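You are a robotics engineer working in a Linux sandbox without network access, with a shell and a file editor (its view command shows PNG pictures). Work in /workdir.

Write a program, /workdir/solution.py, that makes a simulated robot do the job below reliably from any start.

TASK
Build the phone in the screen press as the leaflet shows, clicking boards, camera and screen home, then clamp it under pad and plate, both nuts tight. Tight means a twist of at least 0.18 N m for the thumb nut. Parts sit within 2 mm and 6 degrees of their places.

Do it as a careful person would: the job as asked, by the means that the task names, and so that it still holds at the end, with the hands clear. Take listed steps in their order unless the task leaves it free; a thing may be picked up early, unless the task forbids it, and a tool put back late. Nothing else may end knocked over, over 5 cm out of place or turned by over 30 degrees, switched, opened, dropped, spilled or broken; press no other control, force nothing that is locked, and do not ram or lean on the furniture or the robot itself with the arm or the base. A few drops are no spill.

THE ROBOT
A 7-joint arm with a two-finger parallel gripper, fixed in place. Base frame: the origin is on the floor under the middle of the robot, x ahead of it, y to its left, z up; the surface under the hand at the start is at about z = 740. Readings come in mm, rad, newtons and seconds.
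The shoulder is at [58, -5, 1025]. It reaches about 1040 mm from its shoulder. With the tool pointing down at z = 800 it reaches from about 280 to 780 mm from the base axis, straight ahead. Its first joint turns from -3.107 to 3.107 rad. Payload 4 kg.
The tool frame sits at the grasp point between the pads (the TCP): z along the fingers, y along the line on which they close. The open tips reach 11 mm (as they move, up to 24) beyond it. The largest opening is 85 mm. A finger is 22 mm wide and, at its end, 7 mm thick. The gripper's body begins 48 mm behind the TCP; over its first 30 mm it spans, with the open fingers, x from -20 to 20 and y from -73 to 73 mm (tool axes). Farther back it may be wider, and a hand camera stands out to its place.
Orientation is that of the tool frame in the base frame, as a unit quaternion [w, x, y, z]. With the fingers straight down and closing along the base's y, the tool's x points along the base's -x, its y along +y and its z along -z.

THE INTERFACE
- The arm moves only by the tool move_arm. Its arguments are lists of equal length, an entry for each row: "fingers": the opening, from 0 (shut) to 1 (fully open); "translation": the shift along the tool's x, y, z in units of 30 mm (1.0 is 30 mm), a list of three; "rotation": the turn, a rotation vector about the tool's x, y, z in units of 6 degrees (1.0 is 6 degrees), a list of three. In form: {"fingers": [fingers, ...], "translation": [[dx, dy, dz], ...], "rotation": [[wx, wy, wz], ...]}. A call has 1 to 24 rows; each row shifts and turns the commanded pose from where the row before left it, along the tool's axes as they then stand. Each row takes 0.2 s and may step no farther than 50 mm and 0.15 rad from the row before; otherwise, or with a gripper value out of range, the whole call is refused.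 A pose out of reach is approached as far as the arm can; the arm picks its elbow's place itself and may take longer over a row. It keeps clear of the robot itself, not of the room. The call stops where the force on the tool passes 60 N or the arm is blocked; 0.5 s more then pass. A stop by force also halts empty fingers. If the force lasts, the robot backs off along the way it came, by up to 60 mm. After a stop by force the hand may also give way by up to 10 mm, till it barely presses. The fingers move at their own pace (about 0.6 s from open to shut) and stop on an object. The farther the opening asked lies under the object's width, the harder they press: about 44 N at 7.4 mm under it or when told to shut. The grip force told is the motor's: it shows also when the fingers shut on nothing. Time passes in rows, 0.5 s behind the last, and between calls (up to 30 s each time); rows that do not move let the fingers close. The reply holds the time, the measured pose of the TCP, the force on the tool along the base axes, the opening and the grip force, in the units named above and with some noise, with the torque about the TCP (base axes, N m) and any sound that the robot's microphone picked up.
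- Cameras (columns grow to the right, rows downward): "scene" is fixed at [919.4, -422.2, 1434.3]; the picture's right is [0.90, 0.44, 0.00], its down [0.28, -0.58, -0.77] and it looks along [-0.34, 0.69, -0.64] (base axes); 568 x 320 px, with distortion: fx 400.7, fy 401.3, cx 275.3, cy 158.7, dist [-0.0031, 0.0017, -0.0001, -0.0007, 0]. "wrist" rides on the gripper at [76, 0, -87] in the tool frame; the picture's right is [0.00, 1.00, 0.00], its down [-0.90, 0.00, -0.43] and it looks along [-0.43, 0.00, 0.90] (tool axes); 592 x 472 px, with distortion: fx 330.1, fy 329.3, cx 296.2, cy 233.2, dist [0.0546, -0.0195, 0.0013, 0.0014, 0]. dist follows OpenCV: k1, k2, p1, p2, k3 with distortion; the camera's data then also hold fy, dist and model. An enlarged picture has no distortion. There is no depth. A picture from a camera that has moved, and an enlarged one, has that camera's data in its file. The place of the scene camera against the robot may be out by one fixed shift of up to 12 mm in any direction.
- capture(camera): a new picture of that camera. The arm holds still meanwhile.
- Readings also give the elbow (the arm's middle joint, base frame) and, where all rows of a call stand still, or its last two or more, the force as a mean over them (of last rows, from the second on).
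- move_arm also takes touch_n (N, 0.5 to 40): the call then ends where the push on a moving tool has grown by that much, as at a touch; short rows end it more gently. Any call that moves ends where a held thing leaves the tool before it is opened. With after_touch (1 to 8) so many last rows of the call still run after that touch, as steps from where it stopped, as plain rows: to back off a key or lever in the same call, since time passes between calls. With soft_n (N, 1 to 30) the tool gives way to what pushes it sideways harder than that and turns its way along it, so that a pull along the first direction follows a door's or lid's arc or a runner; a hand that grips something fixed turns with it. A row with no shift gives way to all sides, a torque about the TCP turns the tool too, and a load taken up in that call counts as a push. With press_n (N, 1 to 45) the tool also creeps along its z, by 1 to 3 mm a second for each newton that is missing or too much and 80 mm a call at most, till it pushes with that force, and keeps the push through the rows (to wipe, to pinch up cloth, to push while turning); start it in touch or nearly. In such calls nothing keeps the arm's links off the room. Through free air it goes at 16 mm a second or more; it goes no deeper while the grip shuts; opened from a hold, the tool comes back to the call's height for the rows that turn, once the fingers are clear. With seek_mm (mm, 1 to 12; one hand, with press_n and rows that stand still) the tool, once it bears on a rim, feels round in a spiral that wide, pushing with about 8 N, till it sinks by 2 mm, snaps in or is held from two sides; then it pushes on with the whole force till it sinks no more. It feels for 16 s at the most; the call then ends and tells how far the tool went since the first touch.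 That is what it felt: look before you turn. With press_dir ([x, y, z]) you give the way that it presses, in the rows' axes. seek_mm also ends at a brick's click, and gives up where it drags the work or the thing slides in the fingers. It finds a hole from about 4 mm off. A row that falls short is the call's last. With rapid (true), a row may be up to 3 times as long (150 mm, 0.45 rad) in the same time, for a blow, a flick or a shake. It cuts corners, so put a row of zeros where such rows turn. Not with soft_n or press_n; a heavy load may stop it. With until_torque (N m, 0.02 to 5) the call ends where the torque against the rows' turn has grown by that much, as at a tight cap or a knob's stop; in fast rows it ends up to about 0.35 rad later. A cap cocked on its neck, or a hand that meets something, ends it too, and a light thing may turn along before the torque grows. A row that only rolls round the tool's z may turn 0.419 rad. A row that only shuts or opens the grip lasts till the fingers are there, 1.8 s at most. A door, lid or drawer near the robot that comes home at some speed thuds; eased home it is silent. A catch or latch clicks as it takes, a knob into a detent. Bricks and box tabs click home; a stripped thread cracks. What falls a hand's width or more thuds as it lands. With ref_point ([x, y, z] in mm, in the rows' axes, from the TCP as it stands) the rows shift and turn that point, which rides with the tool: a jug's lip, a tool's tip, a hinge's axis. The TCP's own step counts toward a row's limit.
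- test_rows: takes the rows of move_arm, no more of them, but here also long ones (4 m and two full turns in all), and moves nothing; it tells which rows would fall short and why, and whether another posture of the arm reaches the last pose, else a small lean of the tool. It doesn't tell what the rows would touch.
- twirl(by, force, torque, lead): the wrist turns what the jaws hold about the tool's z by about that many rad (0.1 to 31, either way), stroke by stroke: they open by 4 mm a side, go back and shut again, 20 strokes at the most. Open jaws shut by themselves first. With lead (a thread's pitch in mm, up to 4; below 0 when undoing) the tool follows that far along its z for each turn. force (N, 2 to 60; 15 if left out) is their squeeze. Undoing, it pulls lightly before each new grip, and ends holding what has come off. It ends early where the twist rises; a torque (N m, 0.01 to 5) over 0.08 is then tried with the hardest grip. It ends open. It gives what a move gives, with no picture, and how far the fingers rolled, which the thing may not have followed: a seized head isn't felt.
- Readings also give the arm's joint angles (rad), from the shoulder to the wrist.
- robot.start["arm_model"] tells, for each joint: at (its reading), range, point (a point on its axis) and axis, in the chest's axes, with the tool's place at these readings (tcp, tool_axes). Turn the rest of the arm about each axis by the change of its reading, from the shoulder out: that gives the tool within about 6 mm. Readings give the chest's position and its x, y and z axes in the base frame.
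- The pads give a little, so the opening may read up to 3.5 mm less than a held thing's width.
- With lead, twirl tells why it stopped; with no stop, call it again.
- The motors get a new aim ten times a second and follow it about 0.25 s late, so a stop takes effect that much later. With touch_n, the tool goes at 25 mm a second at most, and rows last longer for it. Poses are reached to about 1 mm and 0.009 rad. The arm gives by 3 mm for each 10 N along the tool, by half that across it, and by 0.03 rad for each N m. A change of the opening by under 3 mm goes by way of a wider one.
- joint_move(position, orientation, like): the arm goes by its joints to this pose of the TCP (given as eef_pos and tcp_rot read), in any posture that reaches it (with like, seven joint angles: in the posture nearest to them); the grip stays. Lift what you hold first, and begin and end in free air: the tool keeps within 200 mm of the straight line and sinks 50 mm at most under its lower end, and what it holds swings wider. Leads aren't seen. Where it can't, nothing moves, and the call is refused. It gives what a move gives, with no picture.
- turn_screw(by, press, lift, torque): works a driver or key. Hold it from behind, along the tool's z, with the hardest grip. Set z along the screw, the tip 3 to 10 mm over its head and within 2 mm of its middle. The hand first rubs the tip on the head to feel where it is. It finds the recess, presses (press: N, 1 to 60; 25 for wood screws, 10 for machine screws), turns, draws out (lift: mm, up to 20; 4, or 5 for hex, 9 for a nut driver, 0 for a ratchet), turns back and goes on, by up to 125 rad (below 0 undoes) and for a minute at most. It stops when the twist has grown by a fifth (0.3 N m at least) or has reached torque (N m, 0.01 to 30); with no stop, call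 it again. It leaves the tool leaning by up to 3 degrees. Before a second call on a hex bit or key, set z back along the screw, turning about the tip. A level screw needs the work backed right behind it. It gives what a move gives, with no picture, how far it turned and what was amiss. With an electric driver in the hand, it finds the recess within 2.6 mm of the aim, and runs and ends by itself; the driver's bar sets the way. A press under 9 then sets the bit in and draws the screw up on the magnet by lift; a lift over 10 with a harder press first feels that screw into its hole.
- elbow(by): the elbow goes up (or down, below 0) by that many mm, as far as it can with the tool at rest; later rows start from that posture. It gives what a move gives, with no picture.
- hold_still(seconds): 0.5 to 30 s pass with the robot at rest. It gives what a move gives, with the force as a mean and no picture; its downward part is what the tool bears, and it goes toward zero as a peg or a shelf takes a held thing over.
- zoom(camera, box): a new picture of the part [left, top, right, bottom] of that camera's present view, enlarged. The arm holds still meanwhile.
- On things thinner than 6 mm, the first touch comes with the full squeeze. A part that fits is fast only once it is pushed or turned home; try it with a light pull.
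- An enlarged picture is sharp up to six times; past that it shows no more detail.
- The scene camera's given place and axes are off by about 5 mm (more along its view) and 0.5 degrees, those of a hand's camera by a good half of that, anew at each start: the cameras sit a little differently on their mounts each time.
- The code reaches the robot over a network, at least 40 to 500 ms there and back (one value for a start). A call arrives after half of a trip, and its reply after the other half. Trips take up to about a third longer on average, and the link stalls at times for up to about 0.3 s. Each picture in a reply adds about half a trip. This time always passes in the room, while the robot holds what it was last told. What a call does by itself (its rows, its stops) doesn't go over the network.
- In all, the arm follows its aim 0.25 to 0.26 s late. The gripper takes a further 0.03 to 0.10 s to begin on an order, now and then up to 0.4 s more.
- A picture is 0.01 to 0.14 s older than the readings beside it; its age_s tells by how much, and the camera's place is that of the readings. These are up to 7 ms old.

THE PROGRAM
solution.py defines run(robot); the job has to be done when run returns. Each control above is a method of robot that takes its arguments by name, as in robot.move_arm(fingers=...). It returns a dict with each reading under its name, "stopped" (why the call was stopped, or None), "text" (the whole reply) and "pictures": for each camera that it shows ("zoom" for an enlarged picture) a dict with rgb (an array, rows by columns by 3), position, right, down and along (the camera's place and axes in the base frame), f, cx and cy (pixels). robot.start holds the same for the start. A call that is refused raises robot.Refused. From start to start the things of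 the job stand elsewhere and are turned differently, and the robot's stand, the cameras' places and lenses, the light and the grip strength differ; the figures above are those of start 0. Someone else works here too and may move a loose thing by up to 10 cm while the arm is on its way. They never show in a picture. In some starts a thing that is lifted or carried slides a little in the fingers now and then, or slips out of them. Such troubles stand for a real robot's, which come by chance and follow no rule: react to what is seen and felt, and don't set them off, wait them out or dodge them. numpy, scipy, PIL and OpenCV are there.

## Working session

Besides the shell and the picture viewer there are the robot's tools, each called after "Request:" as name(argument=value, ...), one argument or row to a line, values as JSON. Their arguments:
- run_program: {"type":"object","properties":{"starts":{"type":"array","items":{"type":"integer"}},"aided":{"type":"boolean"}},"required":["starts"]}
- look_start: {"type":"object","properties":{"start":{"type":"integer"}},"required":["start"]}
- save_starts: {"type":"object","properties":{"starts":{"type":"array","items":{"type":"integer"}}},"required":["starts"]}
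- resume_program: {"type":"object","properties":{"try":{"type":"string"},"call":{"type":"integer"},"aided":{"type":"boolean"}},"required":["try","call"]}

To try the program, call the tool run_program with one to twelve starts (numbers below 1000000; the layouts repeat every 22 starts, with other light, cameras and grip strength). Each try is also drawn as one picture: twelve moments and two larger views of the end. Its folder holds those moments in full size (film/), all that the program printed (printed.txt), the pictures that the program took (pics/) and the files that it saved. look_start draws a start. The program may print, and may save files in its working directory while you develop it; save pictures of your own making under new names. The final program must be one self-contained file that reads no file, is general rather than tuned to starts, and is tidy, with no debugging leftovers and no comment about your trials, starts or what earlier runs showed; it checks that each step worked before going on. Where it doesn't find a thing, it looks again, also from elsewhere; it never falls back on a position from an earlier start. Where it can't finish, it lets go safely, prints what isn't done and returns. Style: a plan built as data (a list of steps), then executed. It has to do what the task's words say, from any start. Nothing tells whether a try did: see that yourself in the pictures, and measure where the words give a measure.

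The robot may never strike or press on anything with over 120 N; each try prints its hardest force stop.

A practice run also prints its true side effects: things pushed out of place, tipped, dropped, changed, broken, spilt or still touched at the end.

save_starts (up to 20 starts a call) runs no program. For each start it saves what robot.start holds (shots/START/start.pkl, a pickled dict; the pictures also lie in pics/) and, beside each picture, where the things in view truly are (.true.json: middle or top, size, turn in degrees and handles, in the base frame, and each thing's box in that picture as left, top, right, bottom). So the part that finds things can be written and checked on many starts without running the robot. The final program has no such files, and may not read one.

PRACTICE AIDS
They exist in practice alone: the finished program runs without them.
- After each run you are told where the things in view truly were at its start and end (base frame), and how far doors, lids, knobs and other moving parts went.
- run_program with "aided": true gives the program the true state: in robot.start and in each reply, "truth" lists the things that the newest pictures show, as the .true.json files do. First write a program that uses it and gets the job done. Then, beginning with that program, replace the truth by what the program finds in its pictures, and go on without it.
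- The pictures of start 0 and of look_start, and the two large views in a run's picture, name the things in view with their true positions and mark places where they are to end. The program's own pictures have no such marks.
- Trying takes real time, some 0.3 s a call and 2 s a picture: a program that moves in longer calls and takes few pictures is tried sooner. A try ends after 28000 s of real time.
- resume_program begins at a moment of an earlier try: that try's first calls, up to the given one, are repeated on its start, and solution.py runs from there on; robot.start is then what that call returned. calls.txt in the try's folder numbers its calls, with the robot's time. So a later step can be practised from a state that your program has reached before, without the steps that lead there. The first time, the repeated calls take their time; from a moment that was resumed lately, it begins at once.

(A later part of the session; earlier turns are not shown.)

```bash
cd /workdir; cat src/70_hands.py
```

```text
# --------------------------------------------------------------------- hands

SQUEEZE = 5.5
SPREAD = 8.0
NUT_WAIST = 11.0


@dataclass
class Grip:
    """A way to hold a thing: its pose in the tool frame and its width between the pads.

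    `rest` is the way up in which it is set down when it is only being moved. With
    `play`, the thing may prove that much wider; `skew` is the angle by which the
    closing fingers swing it round first.
    """
    hold: np.ndarray
    width: float
    rest: np.ndarray
    cost: float = 0.0
    play: float = 0.0
    skew: float = 0.0

    def tool(self, pose):
        return pose @ inverse(self.hold)

    def swung(self, pose):
        pivot = carry(self.tool(pose), Z * tip_depth(self.width))
        return shift(*pivot) @ turn(Z, self.skew) @ shift(*-pivot) @ pose

    def skewed(self, skew):
        angle = math.radians(abs(skew))
        return replace(self, skew=skew, play=self.width * (1 / math.cos(angle) - 1) + 2 * PAD_HALF_WIDTH * math.tan(angle))

    @property
    def opening(self):
        return min(self.width + self.play + SPREAD, FULL_GAP)


def flat_grips(model, depths, leans=(0,)):
    """Grips across a flat thing, with the fingertips that far down its sides, the best first."""
    grips = []
    for quarter, lean, (rank, depth) in itertools.product(range(4), leans, enumerate(depths)):
        length, width = model.size[quarter % 2], model.size[(quarter + 1) % 2]
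        angle = math.radians(lean)
        low_corner = PAD_HALF_WIDTH * math.cos(angle) * np.clip(lean / 25, -0.8, 0.8)
        height = model.size[2] - depth + PAD_HALF_WIDTH * abs(math.sin(angle))
        shifts = (0, 4.3, -4.3) if length < 30 else length * np.array([0, 0.15, -0.15, 0.3, -0.3])
        for along in shifts if width + SPREAD < FULL_GAP else ():
            tool = (shift(z=height) @ pointing_down(90 * quarter) @ shift(x=along + low_corner) @ turn(Y, lean)
                    @ shift(z=-tip_depth(width)))
            grips.append(Grip(inverse(tool), width, np.eye(4), rank + abs(lean) / 10 + 6 * abs(along) / length))
    return sorted(grips, key=lambda grip: grip.cost)


def nut_grip(nut, spin_angle, lean, past=3.5):
    """A grip across the nut's head, with the fingertips `past` its middle."""
    width = nut.size[0]
    tool = shift(z=NUT_WAIST) @ pointing_down(spin_angle) @ turn(Y, lean) @ shift(z=past - tip_depth(width))
    return Grip(inverse(tool), width, np.eye(4))


def resting(model, pose):
    """That way up, standing on the origin."""
    return shift(*-flat(model.middle(pose))) @ shift(z=-carry(pose, model.hull())[:, 2].min()) @ pose


def righting_grips(nut, pose):
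    """Grips of a nut that lies that way, those first that set it down most nearly upright."""
    grips = []
    for spin_angle, lean in itertools.product(range(0, 360, 12), range(-180, 180, 8)):
        grip = nut_grip(nut, spin_angle, lean, 4.5)
        tool = grip.tool(pose)
        slant, sideways = tilt_of(tool @ FLIP), abs(math.degrees(math.asin(tool[2, 1])))
        if slant > 52 or sideways > 26:
            continue
        for last in {float(np.clip(lean, -most + 8, most)) for most in (54, 46, 38)}:
            cost = max(abs(lean - last) - 10, 0) / 5 + (slant + abs(last)) / 30 + sideways / 6
            grips.append(replace(grip, rest=resting(nut, pointing_down(0) @ turn(Y, last) @ grip.hold), cost=cost))
    return sorted(grips, key=lambda grip: grip.cost)


def snatching_grips(nut, pose):
    """Grips that take a nut from any side, just as it lies."""
    grips, hull = [], carry(pose, nut.hull())
    for heading, lean, past in itertools.product(range(0, 360, 15), (0, 15, 25, 35, 45), (6, 3)):
        across = carry(turn(Z, -heading), hull)[:, 1]
        width = np.ptp(across)
        waist = carry(pose, Z * NUT_WAIST)
        off_centre = (across.min() + across.max()) / 2 - carry(turn(Z, -heading), waist)[1]
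        tool = (shift(*waist) @ pointing_down(heading) @ shift(y=off_centre) @ turn(Y, lean)
                @ shift(z=past - tip_depth(width)))
        grips.append(Grip(inverse(tool) @ pose, nut.size[2], resting(nut, pose), lean / 10 - past / 3, width - nut.size[2]))
    return sorted(grips, key=lambda grip: grip.cost)


def outline_of(model, pose, border=6.0):
    half = model.size[:2] / 2 + border
    return carry(pose, corners((-half[0], half[0]), (-half[1], half[1]), (0, model.size[2])))


class Hands:
    """Picks things up and puts them down."""

    def __init__(self, arm, bench, eyes):
        self.arm, self.bench, self.eyes = arm, bench, eyes
        self.held = self.grip = None

    def room(self, grip, pose, relief, opening):
        """How far the hand stays above everything while it shuts on or lets go of a thing there."""
        tool = grip.tool(pose)
        if not self.arm.reaches(tool):
            return -math.inf
        hands = [hand_points(gap) for gap in spaced(grip.width, opening, 9)]
        return min(relief.clearance(carry(tool, points), margins + 1.2) for points, margins in hands)

    def can_pick(self, thing, grip, relief):
        return self.room(grip, grip.swung(thing.pose), relief, grip.opening) > 0.3

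    def pick(self, thing, grip):
        arm = self.arm
        tool = grip.tool(grip.swung(thing.pose))
        upward = unit(Z - tool[:3, 1] * tool[2, 1])
        arm.set_gap(grip.opening)
        arm.travel(shift(*(12 * upward)) @ tool, self.bench.relief(), headroom=4)
        view = self.eyes.snap(outline_of(thing.model, thing.pose))
        pose, quality = fit_level(thing.model, thing.pose, [view], 2.0)
        note('  pick', thing.name, 'q', quality, 'moved', difference(thing.pose, pose)[:3], 'skew', grip.skew, 'slant', tilt_of(tool @ FLIP), 'cost', grip.cost)
        if quality > 0.2:
            thing.pose, thing.doubted = pose, False
        elif not thing.doubted:
            thing.doubted = True
            raise Trouble(f"the {thing.name} is no longer where it was seen")
        tool = grip.tool(grip.swung(thing.pose))
        if arm.line(shift(*(0.8 * upward)) @ tool, touch_n=4)["stopped"]:
            raise Trouble(f"the fingers met something beside the {thing.name}")
        arm.settle(tool, across=0.9, upright=0.3)
        arm.set_gap(grip.width - SQUEEZE)
        change = difference(grip.hold, inverse(arm.pose) @ grip.swung(thing.pose)) * (1, 0, 1, 0, 1, 0)
        self.held, thing.fitted, thing.grounded = thing, False, False
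        self.grip = Grip(nudged(grip.hold, change), np.clip(arm.gap, grip.width, grip.width + grip.play), grip.rest)
        note('   closed', arm.gap, arm.grip, change[:3], arm.force)
        self.check_grip()
        arm.rise(8)
        self.check_grip()

    def holds(self):
        return self.held is not None and abs(self.arm.gap - self.grip.width) < 2.5 and self.arm.grip > 5

    def check_grip(self):
        if not self.holds():
            raise Trouble(f"the {self.held.name} is not in the fingers")
        self.held.pose = self.lie()

    def lie(self):
        """The present pose of the held thing."""
        return self.arm.pose @ self.grip.hold

    def bring(self, target, height):
        """Carry the held thing to a point above the target."""
        thing = self.held
        try:
            self.arm.travel(shift(z=height) @ self.grip.tool(target), self.bench.relief(thing),
                            carry(self.grip.hold, thing.model.hull()), headroom=4)
        finally:
            thing.pose = self.lie()
        self.check_grip()

    def gauge(self):
        """See how the held thing really sits in the fingers."""
        thing = self.held
        view = self.eyes.snap(outline_of(thing.model, thing.pose, 9))
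        slides = [shift(*(self.arm.pose[:3, 0] * along)) @ thing.pose for along in (0, 3, -3, 6, -6)]
        results = [fit(thing.model, start, [view], 2.0, 0.2, 2.0) for start in slides]
        pose, quality = max(results, key=lambda result: result[1] - 0.1 * (result is not results[0]))
        note('   gauge q', quality, difference(self.grip.hold, inverse(self.arm.pose) @ pose) * (1, 1, 1, 57, 57, 57), against_truth(thing, pose))
        if quality > 0.2:
            thing.pose, self.grip.hold = pose, inverse(self.arm.pose) @ pose

    def let_go(self):
        self.held.pose = self.lie()
        self.arm.set_gap(self.grip.width + 5)
        self.held = self.grip = None
        self.arm.back_off(12)

    def resting_place(self, thing, grip, spots, relief):
        """A pose on one of the spots in which a thing held that way can be let go, or None."""
        round_thing = isinstance(thing.model, Nut)
        for spot in spots:
            rests = [spot @ turn(Z, angle) @ grip.rest for angle in range(0, 360, 30 if round_thing else 180)]
            for rest in sorted(rests, key=lambda pose: angle_between(pose, thing.pose)):
                if self.room(grip, rest, relief, grip.width + 5) > (-1.5 if round_thing else -0.5):
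                    return rest
        return None

    def set_down(self, rest):
        self.bring(rest, 9)
        self.arm.touch_down(16)
        self.let_go()

    def relocate(self, thing, grips):
        """Move the thing to a free place with the first grip that will do; tells whether one did."""
        relief, spots = self.bench.relief(thing), self.bench.free_spots(thing)
        for grip in grips:
            if self.can_pick(thing, grip, relief) and (rest := self.resting_place(thing, grip, spots, relief)) is not None:
                note('  aside', thing.name, 'to', desc(inverse(self.bench.board) @ rest))
                self.pick(thing, grip)
                self.set_down(rest)
                thing.pose = level_pose(flat(thing.middle) + Z * spots[0][2, 3], yaw_of(rest))
                return True
        return False

    def drag_free(self, thing, grips):
        """Slide a thing a little way off from what it lies against; tells whether that was worth trying."""
        arm, relief = self.arm, self.bench.relief(thing)
        for distance, angle in itertools.product((5, 8, 11, 14), range(0, 360, 45)):
            way = carry(turn(Z, yaw_of(thing.pose) + angle), X)
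            moved = replace(thing, pose=shift(*(way * distance)) @ thing.pose)
            if (relief.clearance(carry(moved.pose, thing.model.hull()), -1) > -0.6
                    and any(self.can_pick(moved, grip, relief) for grip in grips)):
                note('  drag', thing.name, distance, angle)
                self.touch(thing.pose @ shift(z=thing.model.size[2]), 4)
                arm.line(shift(*(way * (distance + 3))) @ arm.aim, step=3, rest=1)
                arm.back_off(15)
                thing.pose = moved.pose
                return True
        return False

    def move_aside(self, thing):
        """Put a thing in a free place, level and easy to reach; a nut is turned toward upright."""
        model = thing.model
        if isinstance(model, Nut):
            return self.relocate(thing, righting_grips(model, thing.pose) + snatching_grips(model, thing.pose))
        depths = (model.size[2] - 1.3, 3.0, 2.5)
        grips = flat_grips(model, depths, (0, 15, -15, 25, -25, 35, 45))
        return (self.relocate(thing, grips) or self.drag_free(thing, flat_grips(model, depths[1:2]))
                or self.relocate(thing, (grip.skewed(skew) for skew in (12, -12, 22, -22, 32, -32) for grip in grips)))

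    def lower(self, target, start, slack):
        """Lower the held thing onto the target, feeling round for its seat; tells whether it got there."""
        arm = self.arm
        tool = self.grip.tool(target)
        arm.settle(shift(z=start) @ tool, across=0.25, upright=0.8)
        self.check_grip()
        arm.touch_down(start + 3)
        note('   down', carry(inverse(target), place_of(self.lie())), 'slack', slack, arm.force)
        for radius in (1.1, 1.8):
            if self.lie()[2, 3] - target[2, 3] < slack:
                break
            middle = shift(z=arm.pose[2, 3] - 2 - tool[2, 3]) @ tool
            ring = [shift(*carry(turn(Z, angle), radius * X)) @ middle for angle in range(0, 420, 30)]
            arm.follow([middle, *ring, middle])
            note('   ring', carry(inverse(target), place_of(self.lie())), arm.force)
        return self.lie()[2, 3] - target[2, 3] < slack

    def touch(self, spot, force):
        """Set the shut fingers on a spot with that force; gives the force reading in free air."""
        arm = self.arm
        arm.set_gap(0)
        tools = [shift(*(place_of(spot) + Z * tip_depth(0))) @ pointing_down(yaw_of(spot) + 90 * k) for k in range(4)]
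        tool = min(tools, key=lambda pose: angle_between(pose, arm.aim) + 999 * (not arm.reaches(pose)))
        arm.travel(shift(z=7) @ tool, self.bench.relief(), headroom=3)
        rest_force = arm.rest_force()
        if not arm.touch_down(12):
            raise Trouble("the fingers felt nothing where they were to push")
        arm.bear(force, rest_force)
        return rest_force

    def push(self, spot, force):
        """Push on a spot, rubbing if it stands proud; gives how far above it the fingers came to rest."""
        arm = self.arm
        rest_force = self.touch(spot, 3)
        note('   touch', arm.tip() - place_of(spot), arm.force, arm.snaps)
        if arm.tip()[2] - spot[2, 3] > 0.9:
            middle = arm.aim
            for way in (X, Y):
                arm.follow([shift(*(spot[:3, :3] @ way * reach)) @ middle for reach in (1, 2, 3, 1, -1, -3, -1, 0)])
                note('   rub', arm.tip() - place_of(spot), arm.force, arm.snaps)
        arm.bear(force, rest_force)
        height = arm.tip()[2] - spot[2, 3]
        note('   push', arm.tip() - place_of(spot), arm.force, arm.snaps)
        arm.back_off(8)
        return height
```

```bash
cd /workdir; cat src/80_job.py; cat dev_tail.py x_tight.py
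```

```text
# ------------------------------------------------------------------ the plan

@dataclass(frozen=True)
class Step:
    """One step of the leaflet.

    `place` is where the thing belongs on the thing named by `on`, `depths` how
    far down its sides it may be gripped, `start` the height from which it is
    lowered by feel, and `pushes` the spots on it that are then pushed.
    """
    action: str
    thing: str = None
    on: str = "housing"
    place: tuple = None
    depths: tuple = (2.95,)
    start: float = 4.5
    slack: float = 0.6
    pushes: tuple = ((0, 0, PART_HEIGHT),)
    clicks: bool = False

    def __str__(self):
        return self.action.replace("_", " ") + (f" ({self.thing})" if self.thing else "")


SCREEN_TOP = PRESS_TOP + 10.1
PLATE_TOP = SCREEN_TOP + 16
NUT_ON_STUD = STUD_TOP - 1.6
TORQUE = 0.25

PLAN = [
    Step("get_bearings"),
    Step("seat", "housing", "press", (0, 0, PRESS_TOP), depths=(3.6,), start=6, slack=1.0, pushes=((-8, 0, FLOOR),)),
    Step("seat", "main board", place=(41.85, -8.15, FLOOR), clicks=True),
    Step("seat", "card reader", place=(32.65, 20.4, FLOOR)),
    Step("seat", "camera", place=(51.4, 20.4, FLOOR), clicks=True),
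    Step("seat", "charging board", place=(-49.75, 1.85, FLOOR), clicks=True),
    Step("seat", "motor", place=(-49.75, 21.1, FLOOR)),
    Step("seat", "speaker", place=(-49.75, -19.45, FLOOR)),
    Step("seat", "battery", place=(-8.05, 0, FLOOR)),
    Step("seat", "screen", place=(0, 0, RIM_TOP), depths=(3.4,), slack=1.5, pushes=((-40, 0, 4.8), (40, 0, 4.8)),
         clicks=True),
    Step("seat", "pad", "press", (0, 0, SCREEN_TOP), depths=(5.5, 4.5), slack=1.5, pushes=()),
    Step("seat", "plate", "press", (0, 0, SCREEN_TOP + 8), depths=(6,), start=18, slack=1.5, pushes=()),
    Step("run_down", "nut 1", "press", (-STUD_X, 0, NUT_ON_STUD), start=4, slack=0.8),
    Step("run_down", "nut 2", "press", (STUD_X, 0, NUT_ON_STUD), start=4, slack=0.8),
    Step("tighten"),
]

# The order of the first looks: what may lie on top of other things comes before them.
THINGS = ["battery", "main board", "housing", "screen", "plate", "charging board", "camera", "card reader",
          "motor", "speaker", "pad", "nut 1", "nut 2"]
TRIES = 6


class Job:
    """Carries out the steps, and raises Trouble for one that did not work."""

    def __init__(self, robot):
        self.arm, self.bench = Arm(robot), Bench(THINGS)
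        self.eyes = Eyes(robot, self.arm, self.bench)
        self.finder = Finder(robot, self.arm, self.bench, self.eyes)
        self.hands = Hands(self.arm, self.bench, self.eyes)
        self.things = self.bench.things
        self.done = set()
        self.clicked = set()

    def get_bearings(self, step):
        self.finder.get_bearings()

    def places(self, step):
        """The poses in which the thing is in its place."""
        model = self.things[step.thing].model
        period = 30 if isinstance(model, Nut) else 180 if model.symmetric else 360
        return [self.things[step.on].pose @ shift(*step.place) @ turn(Z, angle) for angle in range(0, 360, period)]

    def nearest_place(self, step, pose):
        return min(self.places(step), key=lambda place: angle_between(place, pose))

    def near_place(self, step, pose, across, upright):
        miss = difference(self.nearest_place(step, pose), pose)
        return np.linalg.norm(miss[:2]) < across and abs(miss[2]) < upright and abs(math.degrees(miss[5])) < 3 * across

    def direct_way(self, step):
        """The best grip that both picks the thing up and puts it in place: grip, pose and lack of finger room."""
        thing, hands = self.things[step.thing], self.hands
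        if isinstance(thing.model, Nut):
            grips = [nut_grip(thing.model, angle, 0) for angle in range(0, 360, 30)] if thing.grounded else []
        elif step.on == "press":
            grips = flat_grips(thing.model, step.depths, (0, 15, -15)) if tilt_of(thing.pose) < 12 else []
        else:
            grips = flat_grips(thing.model, step.depths) if thing.grounded else []
        relief, ways = self.bench.relief(thing), []
        for grip in [grip for grip in grips if hands.can_pick(thing, grip, relief)][:12]:
            for place in self.places(step):
                lack = max(-hands.room(grip, place, relief, grip.width + 5), 0)
                if lack < 3:
                    wrist = abs(self.arm.posture(grip.tool(place))[6])
                    ways.append((grip.cost + 3 * lack + angle_between(thing.pose, place) / 200 + wrist / 4,
                                 grip, place, lack))
        return min(ways, key=lambda way: way[0])[1:] if ways else None

    def clear_away(self, thing, depth=0):
        """Take a thing out of the way or out of an awkward place, and before it whatever hinders that."""
        for other in self.bench.lying_on(thing):
            if not other.fitted and depth < 3:
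                self.finder.find(other)
                self.clear_away(other, depth + 1)
        if not self.hands.move_aside(thing):
            neighbours = [other for other in self.bench.known(thing) if not other.fitted
                          and np.linalg.norm(other.middle - thing.middle) < thing.model.radius + other.model.radius + 25]
            if depth > 1 or not neighbours:
                raise Trouble(f"there is no way to grip the {thing.name}")
            other = min(neighbours, key=lambda other: np.linalg.norm(other.middle - thing.middle) + other.model.radius)
            self.finder.find(other)
            self.clear_away(other, depth + 1)
        self.finder.find(thing)

    def fetch(self, step):
        """Pick the thing up and hold it over its place; gives that place and the lack of finger room there."""
        thing = self.things[step.thing]
        for _ in range(6):
            if on_top := [other for other in self.bench.lying_on(thing) if not other.fitted]:
                self.finder.find(on_top[0])
                if on_top[0] in self.bench.lying_on(thing):
                    self.clear_away(on_top[0], 1)
                self.finder.find(thing)
            elif way := self.direct_way(step):
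                break
            else:
                self.clear_away(thing)
        else:
            raise Trouble(f"the {thing.name} does not come to lie in a way that suits")
        grip, place, lack = way
        self.hands.pick(thing, grip)
        self.hands.bring(place, step.start + 4.5)
        self.hands.gauge()
        base = self.things[step.on]
        view = self.eyes.snap(outline_of(base.model, base.pose))
        view = view.without([thing] + [other for other in self.bench.higher(base, base.pose) if other.fitted])
        pose, quality = fit_level(base.model, base.pose, [view], 2.5)
        note('   base', base.name, 'q', quality, difference(base.pose, pose)[[0, 1, 5]] * (1, 1, 57), 'lack', lack)
        if quality > 0.4 and base is not self.bench.press:
            place, base.pose = pose @ inverse(base.pose) @ place, pose
        return place, lack

    def seat(self, step):
        thing, arm = self.things[step.thing], self.arm
        self.finder.find(thing)
        snaps = arm.snaps
        try:
            if not self.near_place(step, thing.pose, 1.3, 1.0):
                self.clicked.discard(thing)
                place, lack = self.fetch(step)
                self.hands.lower(place, step.start, step.slack + lack)
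                self.hands.let_go()
            place = self.nearest_place(step, thing.pose)
            for force in (8, 18, 30):
                heights = [self.hands.push(place @ shift(*spot), force) for spot in step.pushes]
                if any(abs(height) > 2.0 for height in heights):
                    raise Trouble(f"the {thing.name} does not lie flat in its place")
                silent = step.clicks and arm.snaps == snaps and thing not in self.clicked
                if not silent and all(height < 0.9 for height in heights):
                    break
            else:
                raise Trouble(f"the {thing.name} does not go home")
        finally:
            if arm.snaps > snaps:
                self.clicked.add(thing)
        thing.pose, thing.fitted = place, True
        self.check_assembly(step)

    def check_assembly(self, latest):
        """Look at all that shows in the press; a step whose thing is out of place has to be done again."""
        views = self.finder.review()
        steps = [step for step in PLAN if step.action == "seat" and (step in self.done or step is latest)]
        for step in steps:
            thing = self.things[step.thing]
            on_top = [other for other in self.bench.lying_on(thing) if other.fitted]
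            if any(other.model.radius > 0.8 * thing.model.radius for other in on_top):
                continue
            pose, quality = fit_level(thing.model, thing.pose, [view.without(on_top) for view in views], 2.5)
            note('   check', thing.name, 'q', quality, difference(self.nearest_place(step, pose), pose)[[0, 1, 5]] * (1, 1, 57)) if step is latest or quality < 0.3 or thing.name == 'housing' else None
            if quality > 0.22 and self.near_place(step, pose, 1.5, 1.0):
                thing.pose = pose
            elif not on_top and not (self.finder.inspect(thing, thing.pose, 5)
                                     and self.near_place(step, thing.pose, 1.7, 1.5)):
                thing.fitted = False
                self.done.discard(step)
        if not self.things[latest.thing].fitted:
            raise Trouble(f"the {latest.thing} is not in its place")

    def height_on_stud(self, step):
        """How high the nut's underside is on the press, or None if it is not seen on its stud."""
        nut, press = self.things[step.thing], self.bench.press
        views = self.eyes.look(nut.middle, 24)
        starts = [press.pose @ shift(step.place[0], 0, z) for z in np.arange(PLATE_TOP, STUD_TOP + 1, 2)]
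        pose, quality = max((fit(nut.model, start, views, 1.5, 5, 3) for start in starts), key=lambda result: result[1])
        x, y, z = carry(inverse(press.pose), place_of(pose))
        note('   nut on stud q', quality, np.array([x, y, z - PLATE_TOP]), tilt_of(pose), against_truth(nut, pose))
        if quality < SURE or math.hypot(x - step.place[0], y) > 3 or tilt_of(pose) > 8:
            return None
        nut.pose = level_pose(place_of(pose), yaw_of(press.pose))
        return z

    def turn_nut(self, nut, angle, torque):
        """Grip the nut on its stud and turn it; gives the angle turned and whether the torque was reached."""
        arm, grip = self.arm, nut_grip(nut.model, 0, 0)
        tool = grip.tool(level_pose(place_of(nut.pose), yaw_of(arm.aim @ FLIP)))
        if not self.hands.held:
            if np.linalg.norm(place_of(tool) - place_of(arm.aim)) > 6:
                tool = grip.tool(nut.pose @ turn(Z, -90))
                arm.set_gap(grip.opening + 2)
                arm.travel(shift(z=14) @ tool, self.bench.relief(), headroom=4)
                if arm.line(tool, touch_n=5)["stopped"]:
                    raise Trouble(f"the fingers met something beside the {nut.name}")
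            arm.settle(tool, across=0.3)
        self.hands.held = self.hands.grip = None
        turned, reached = arm.twirl(angle, torque)
        nut.pose = shift(z=-turned / (2 * math.pi) * THREAD_PITCH) @ nut.pose
        return turned, reached

    def run_down(self, step):
        """Start the nut on its stud and turn it down to just above the plate."""
        nut, press = self.things[step.thing], self.bench.press
        self.finder.find(nut)
        if np.linalg.norm(flat(place_of(nut.pose) - carry(press.pose, step.place))) > 4:
            place, _ = self.fetch(step)
            if not self.hands.lower(place, step.start, step.slack):
                raise Trouble(f"the {nut.name} does not settle on its stud")
            nut.pose = level_pose(place_of(self.hands.lie()), yaw_of(press.pose))
            self.turn_nut(nut, 4 * math.pi, 0.08)
            self.arm.rise(20)
        for _ in range(4):
            height = self.height_on_stud(step)
            if height is None:
                raise Trouble(f"the {nut.name} is not on its stud")
            if height < PLATE_TOP + 1.3:
                nut.fitted = True
                return
            left = (height - PLATE_TOP - 0.6) / THREAD_PITCH * 2 * math.pi
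            while left > 1:
                turned, reached = self.turn_nut(nut, min(left, 31), 0.08)
                left = 0 if reached or turned < 0.5 else left - turned
            self.arm.rise(20)
        raise Trouble(f"the {nut.name} does not go down its stud")

    def tighten(self, step):
        """Tighten the nuts by turns, until neither gives any more."""
        steps = [step for step in PLAN if step.action == "run_down"]
        for torque in (0.08, 0.16) + (TORQUE,) * 4:
            results = []
            for step in steps:
                results.append(self.turn_nut(self.things[step.thing], 12, torque))
                self.arm.rise(20)
            if torque == TORQUE and all(reached and turned < 0.6 for turned, reached in results):
                break
        else:
            raise Trouble("the nuts do not come tight")
        self.finder.review()
        for step in steps:
            height = self.height_on_stud(step)
            if height is None or height > PLATE_TOP + 1.0:
                self.done.discard(step)
                raise Trouble(f"the {step.thing} is not down on the plate")

    def free_hand(self):
        """Put down what is still held, and rise clear."""
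        arm, hands = self.arm, self.hands
        thing = hands.held
        arm.aim = arm.pose
        if hands.holds():
            arm.rise(6)
            rest = hands.resting_place(thing, hands.grip, self.bench.free_spots(thing), self.bench.relief(thing))
            if rest is None:
                arm.touch_down(80)
                hands.let_go()
            else:
                hands.set_down(rest)
        elif thing is not None:
            ground = self.bench.relief(thing).heights(thing.middle[None])[0]
            thing.pose = level_pose((*thing.middle[:2], ground), yaw_of(thing.pose))
            hands.held = hands.grip = None
        arm.rise(15)

    def attempt(self, action, *arguments):
        """Tells whether the action went through."""
        try:
            action(*arguments)
        except Exception as error:
            print(f"{arguments[0] if arguments else 'letting go'}: {error}")
            note(traceback.format_exc()) if not isinstance(error, Trouble) else None
            return False
        return True

    def withdraw(self):
        self.attempt(self.free_hand)
        if self.bench.leaflet is not None:
            self.arm.open_clear(self.bench.relief())
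            self.arm.travel(self.bench.board @ shift(0, -90, 230) @ pointing_down(-90), self.bench.relief())


def run(robot):
    job = Job(robot)
    tries = dict.fromkeys(PLAN, TRIES)
    while (step := next((step for step in PLAN if step not in job.done), None)) and tries[step]:
        tries[step] -= 1
        note('==', step, clock())
        if job.attempt(getattr(job, step.action), step):
            job.done.add(step)
        else:
            any(job.attempt(job.free_hand) for _ in range(3))
    job.attempt(job.withdraw)
    left = [str(step) for step in PLAN if step not in job.done]
    print("Not done: " + ", ".join(left) if left else "The phone is built and clamped.")


# ---- dev
import traceback
NAMES={'phone housing':'housing','card reader':'card reader','loudspeaker':'speaker','vibration motor':'motor','phone battery':'battery','foam pad':'pad','pressure plate':'plate','main board':'main board','charging board':'charging board','selfie camera':'camera','new screen':'screen','thumb nut':'nut','screen press':'press','blue job board':'board'}
np.set_printoptions(precision=2,suppress=True,linewidth=170)
DEV=dict(truth=[],time=0,calls=0,pics=0)
def note(*a): print(*[round(float(x),2) if isinstance(x,(float,np.floating)) else x for x in a])
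def desc(pose): return f"{place_of(pose)} yaw {yaw_of(pose):.1f} tilt {tilt_of(pose):.1f}"
def brief(r):
    keys=('time','eef_pos','tcp_rot','contact_force','wrist_torque','finger_gap','finger_force','joint angles','elbow','chest','mean force','truth','joints allow')
    return ' | '.join(l for l in r['text'].split('\n') if l and not l.startswith(keys))[:300]
def clock(): return f"t={DEV['time']:.0f} calls={DEV['calls']} pics={DEV['pics']}"
def against_truth(thing,pose):
    T=[t for t in DEV['truth'] if NAMES.get(t['name'])==thing.name.rstrip(' 12')]
    if not T: return f'at {thing.model.middle(pose).round(1)} tilt {tilt_of(pose):.0f}'
    m=thing.model.middle(pose); t=min(T,key=lambda t:np.linalg.norm(m-t['centre']))
    return f"err {(m-t['centre']).round(1)} yaw {0 if 'nut' in thing.name else wrap(yaw_of(pose)-t['yaw'],180 if thing.model.symmetric else 360):.0f} tilt {tilt_of(pose):.0f}/{t['tilt']}"
class Spy:
    def __init__(s,r): s.r=r; s.start=r.start; s.Refused=r.Refused
    def __getattr__(s,n):
        def call(**k):
            o=getattr(s.r,n)(**k); DEV['calls']+=1; DEV['time']=o.get('time',DEV['time'])
            if n in('zoom','capture'): DEV['truth']=o.get('truth',[]); DEV['pics']+=1
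            b=brief(o)
            if n=='move_arm' and ('heard' in b or o['stopped'] and 'touch_n' not in k or 'left' in b or 'reach' in b): print('    !',DEV['calls'],b)
            return o
        return call
_run=run
def run(robot):
    _run(Spy(robot)); print(clock())

def state(r): return f"pos {np.array(r['eef_pos'])} F {np.array(r.get('mean force',r['contact_force']))} T {np.array(r['wrist_torque'])} gap {r['finger_gap']} ff {r['finger_force']} t {r['time']:.0f} | {brief(r)[:150]}"
def side_pics(job,tag):
    robot=job.eyes.robot
    v=View(robot.start['pictures']['scene']); p=v.project(carry(job.bench.press.pose,[(0,0,30)]))[0]
    robot.zoom(camera='scene',box=[int(p[0]-55),int(p[1]-40),int(p[0]+55),int(p[1]+40)])
    print('   pic',tag,DEV['calls'],[(t['name'],t['centre'],t['tilt']) for t in DEV['truth'] if t['name'] in('phone housing','new screen','foam pad','pressure plate','screen press','thumb nut')])
def x_tighten(self,step):
    arm=self.arm; robot=arm.robot
    mode=int(round(robot.start['eef_pos'][0]*10))%3
    print('MODE',mode)
    steps=[s for s in PLAN if s.action=='run_down']
    side_pics(self,'before')
    for torque in ((0.08,0.16,0.25,0.25) if mode==0 else (0.06,0.14,0.24,0.24)):
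        for s in steps:
            nut=self.things[s.thing]; grip=nut_grip(nut.model,0,0)
            total=0
            for stroke in range(4):
                tool=grip.tool(nut.pose@turn(Z,-90+(0 if mode==0 else 70)))
                arm.set_gap(grip.opening+2)
                if stroke==0:
                    arm.travel(shift(z=14)@tool,self.bench.relief(),headroom=4)
                    arm.line(tool,touch_n=5)
                else: arm.line(tool)
                arm.settle(tool,across=0.3)
                print(nut.name,torque,'at',state(arm.follow([arm.aim],rest=2)))
                if mode==0:
                    r=arm.read(robot.twirl(by=12,force=20,lead=1.0,torque=torque)); arm.aim=arm.pose
                    print('   twirl',state(r))
                    if 'still held' in r['text']:
                        print('   still',state(robot.hold_still(seconds=1))); side_pics(self,'off')
                    break
                r=arm.set_gap(0 if mode==1 else 20); print('   shut',state(r))
                done=False
                if mode==1:
                    row=[]
                    for k in range(14):
                        r=arm.follow([arm.aim@turn(Z,10)@shift(z=10/360)],rest=2); total+=10
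                        row.append(f"{r['wrist_torque'][2]:.2f}/{arm.force[2]:.0f}/{np.hypot(*arm.force[:2]):.0f}")
                        if abs(r['wrist_torque'][2])>torque: done=True; break
                    print('   ',' '.join(row))
                else:
                    y0=yaw_of(arm.pose@FLIP); a=arm.aim
                    r=arm.follow([a@turn(Z,6*k)@shift(z=6*k/360) for k in range(1,25)],until_torque=torque)
                    total+=wrap(y0-yaw_of(arm.pose@FLIP)); done=bool(r['stopped'])
                    print('   roll',round(total),state(r))
                print('   after',total,state(arm.follow([arm.aim],rest=2)))
                if done: break
            print('   open',state(arm.set_gap(40)))
            nut.pose=shift(z=-total/360)@nut.pose
            arm.rise(20)
    self.arm.open_clear(self.bench.relief())
    self.finder.review()
    for s in steps: self.height_on_stud(s)
    side_pics(self,'after')
Job.tighten=x_tighten
```

```bash
cd /workdir; cat offlib.py; ls runs | tail -30
```

```text
import glob,pickle
src=''.join(open(f).read() for f in sorted(glob.glob('/workdir/src/[1-9]*.py')))
exec(compile(src,'src','exec'))
np.set_printoptions(precision=2,suppress=True,linewidth=170)
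NAMES={'phone housing':'housing','card reader':'card reader','loudspeaker':'speaker','vibration motor':'motor','phone battery':'battery','foam pad':'pad','pressure plate':'plate','main board':'main board','charging board':'charging board','selfie camera':'camera','new screen':'screen','thumb nut':'nut','screen press':'press','blue job board':'board'}
def note(*a): print(*a)
def mkview(o,mount=np.eye(4),gains=np.ones(3)):
    v=View(list(o['pictures'].values())[0],mount,gains)
    for b in finger_boxes(o['gap'])+[PALM]: v.hide(o['tool'],b,1.5)
    return v
def draw(model,pose,v):
    im=(np.clip(v.rgb,0,1)*255*(0.6+0.4*v.open[...,None])).astype(np.uint8).copy()
    for f in model.faces:
        if f.edges: cv2.polylines(im,[(v.project(carry(pose,np.c_[f.outline,np.full(len(f.outline),f.z)]))*16).astype(np.int32)],True,(255,0,255),1,cv2.LINE_AA,4)
    return im
def save(n,im): cv2.imwrite(n,im[...,::-1])
def desc(model,pose): return f"{model.middle(pose)} yaw {swing_and_yaw(pose)[1]:.1f} tilt {tilt_of(pose):.1f}"
def edge_report(model,items,window=1.3,prior=1.0,minn=6):
    """items: (pose, view). per model edge: offset along the normal and height, for far and near sides"""
    E=model.edges; acc={}
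    for pose,v in items:
        t=trace_edges(model,pose,v,window)
        if not t: continue
        n=t['plane']@pose[:3,:3]
        for k,i in enumerate(t['index']):
            f=model.faces[int(E['face'][i])]
            nn=E['normal'][i]
            key=(int(E['face'][i]),(float(round(nn[0],1))+0,float(round(nn[1],1))+0) if len(f.outline)<=8 and len(f.outline)!=8 or f.outline.shape[0]==8 and max(abs(nn))>.99 else 'r',bool(t['facing'][k]))
            acc.setdefault(key,[]).append((n[k]@nn,n[k][2],t['miss'][k],t['weight'][k],E['point'][i]@nn))
    for key in sorted(acc,key=str):
        a=np.array(acc[key])
        if a[:,3].sum()<minn: continue
        st=robust_step(a[:,:2],a[:,2],a[:,3],0.25,np.array([.1,1/prior**2]),np.zeros(2))
        r=a[:,2]+a[:,:2]@st
        slope=a[:,1]/a[:,0]
        print(f"face {key[0]:2d} n {str(key[1]):12s} {'near' if key[2] else 'far ':4s} at {np.median(a[:,4]):7.2f} out {st[0]:5.2f} dz {st[1]:5.2f} n {a[:,3].sum():5.0f} mad {np.median(abs(r)):.2f} slope {slope.min():.2f}..{slope.max():.2f}")
def views005():
    L=pickle.load(open('runs/005_start0/log.pkl','rb')); c=np.load('corr0.npy'); out=[]
    for o in L:
        p,R=o['tool']; T=shift(*p); T[:3,:3]=R; o['tool']=T; o['gap']=85.6
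        out.append(mkview(o,shift(*c[:3])@spin(c[3:])))
    return out

def load010(s):
    L,truth,st=pickle.load(open(f'runs/010_start{s}/log.pkl','rb'))
    gains=white_balance([mkview(o) for o in L if o['tag']=='screen press'])
    vs=[mkview(o,gains=gains) for o in L if o['tag']=='screen press']
    t=[t for t in truth if t['name']=='screen press'][0]
    pose,mount=calibrate(MODELS['press'],shift(t['centre'][0],t['centre'][1],746)@turn(Z,-45),vs)
    return L,truth,st,pose,mount,gains
def load017(s):
    L,truth,st=pickle.load(open(f'runs/017_start{s}/log.pkl','rb'))
    gains=white_balance([mkview(o) for o in L])
    return [mkview(o,gains=gains) for o in L],truth,st
010_start6
010_start8
010_start9
011_start4
012_start4
013_start4
014_start4
015_start4
016_start4
017_start0
017_start1
017_start2
017_start3
017_start4
017_start5
017_start6
017_start7
017_start8
017_start9
018_start0
018_start2
018_start4
019_start1
019_start2
019_start3
019_start5
019_start6
019_start7
019_start8
019_start9
```

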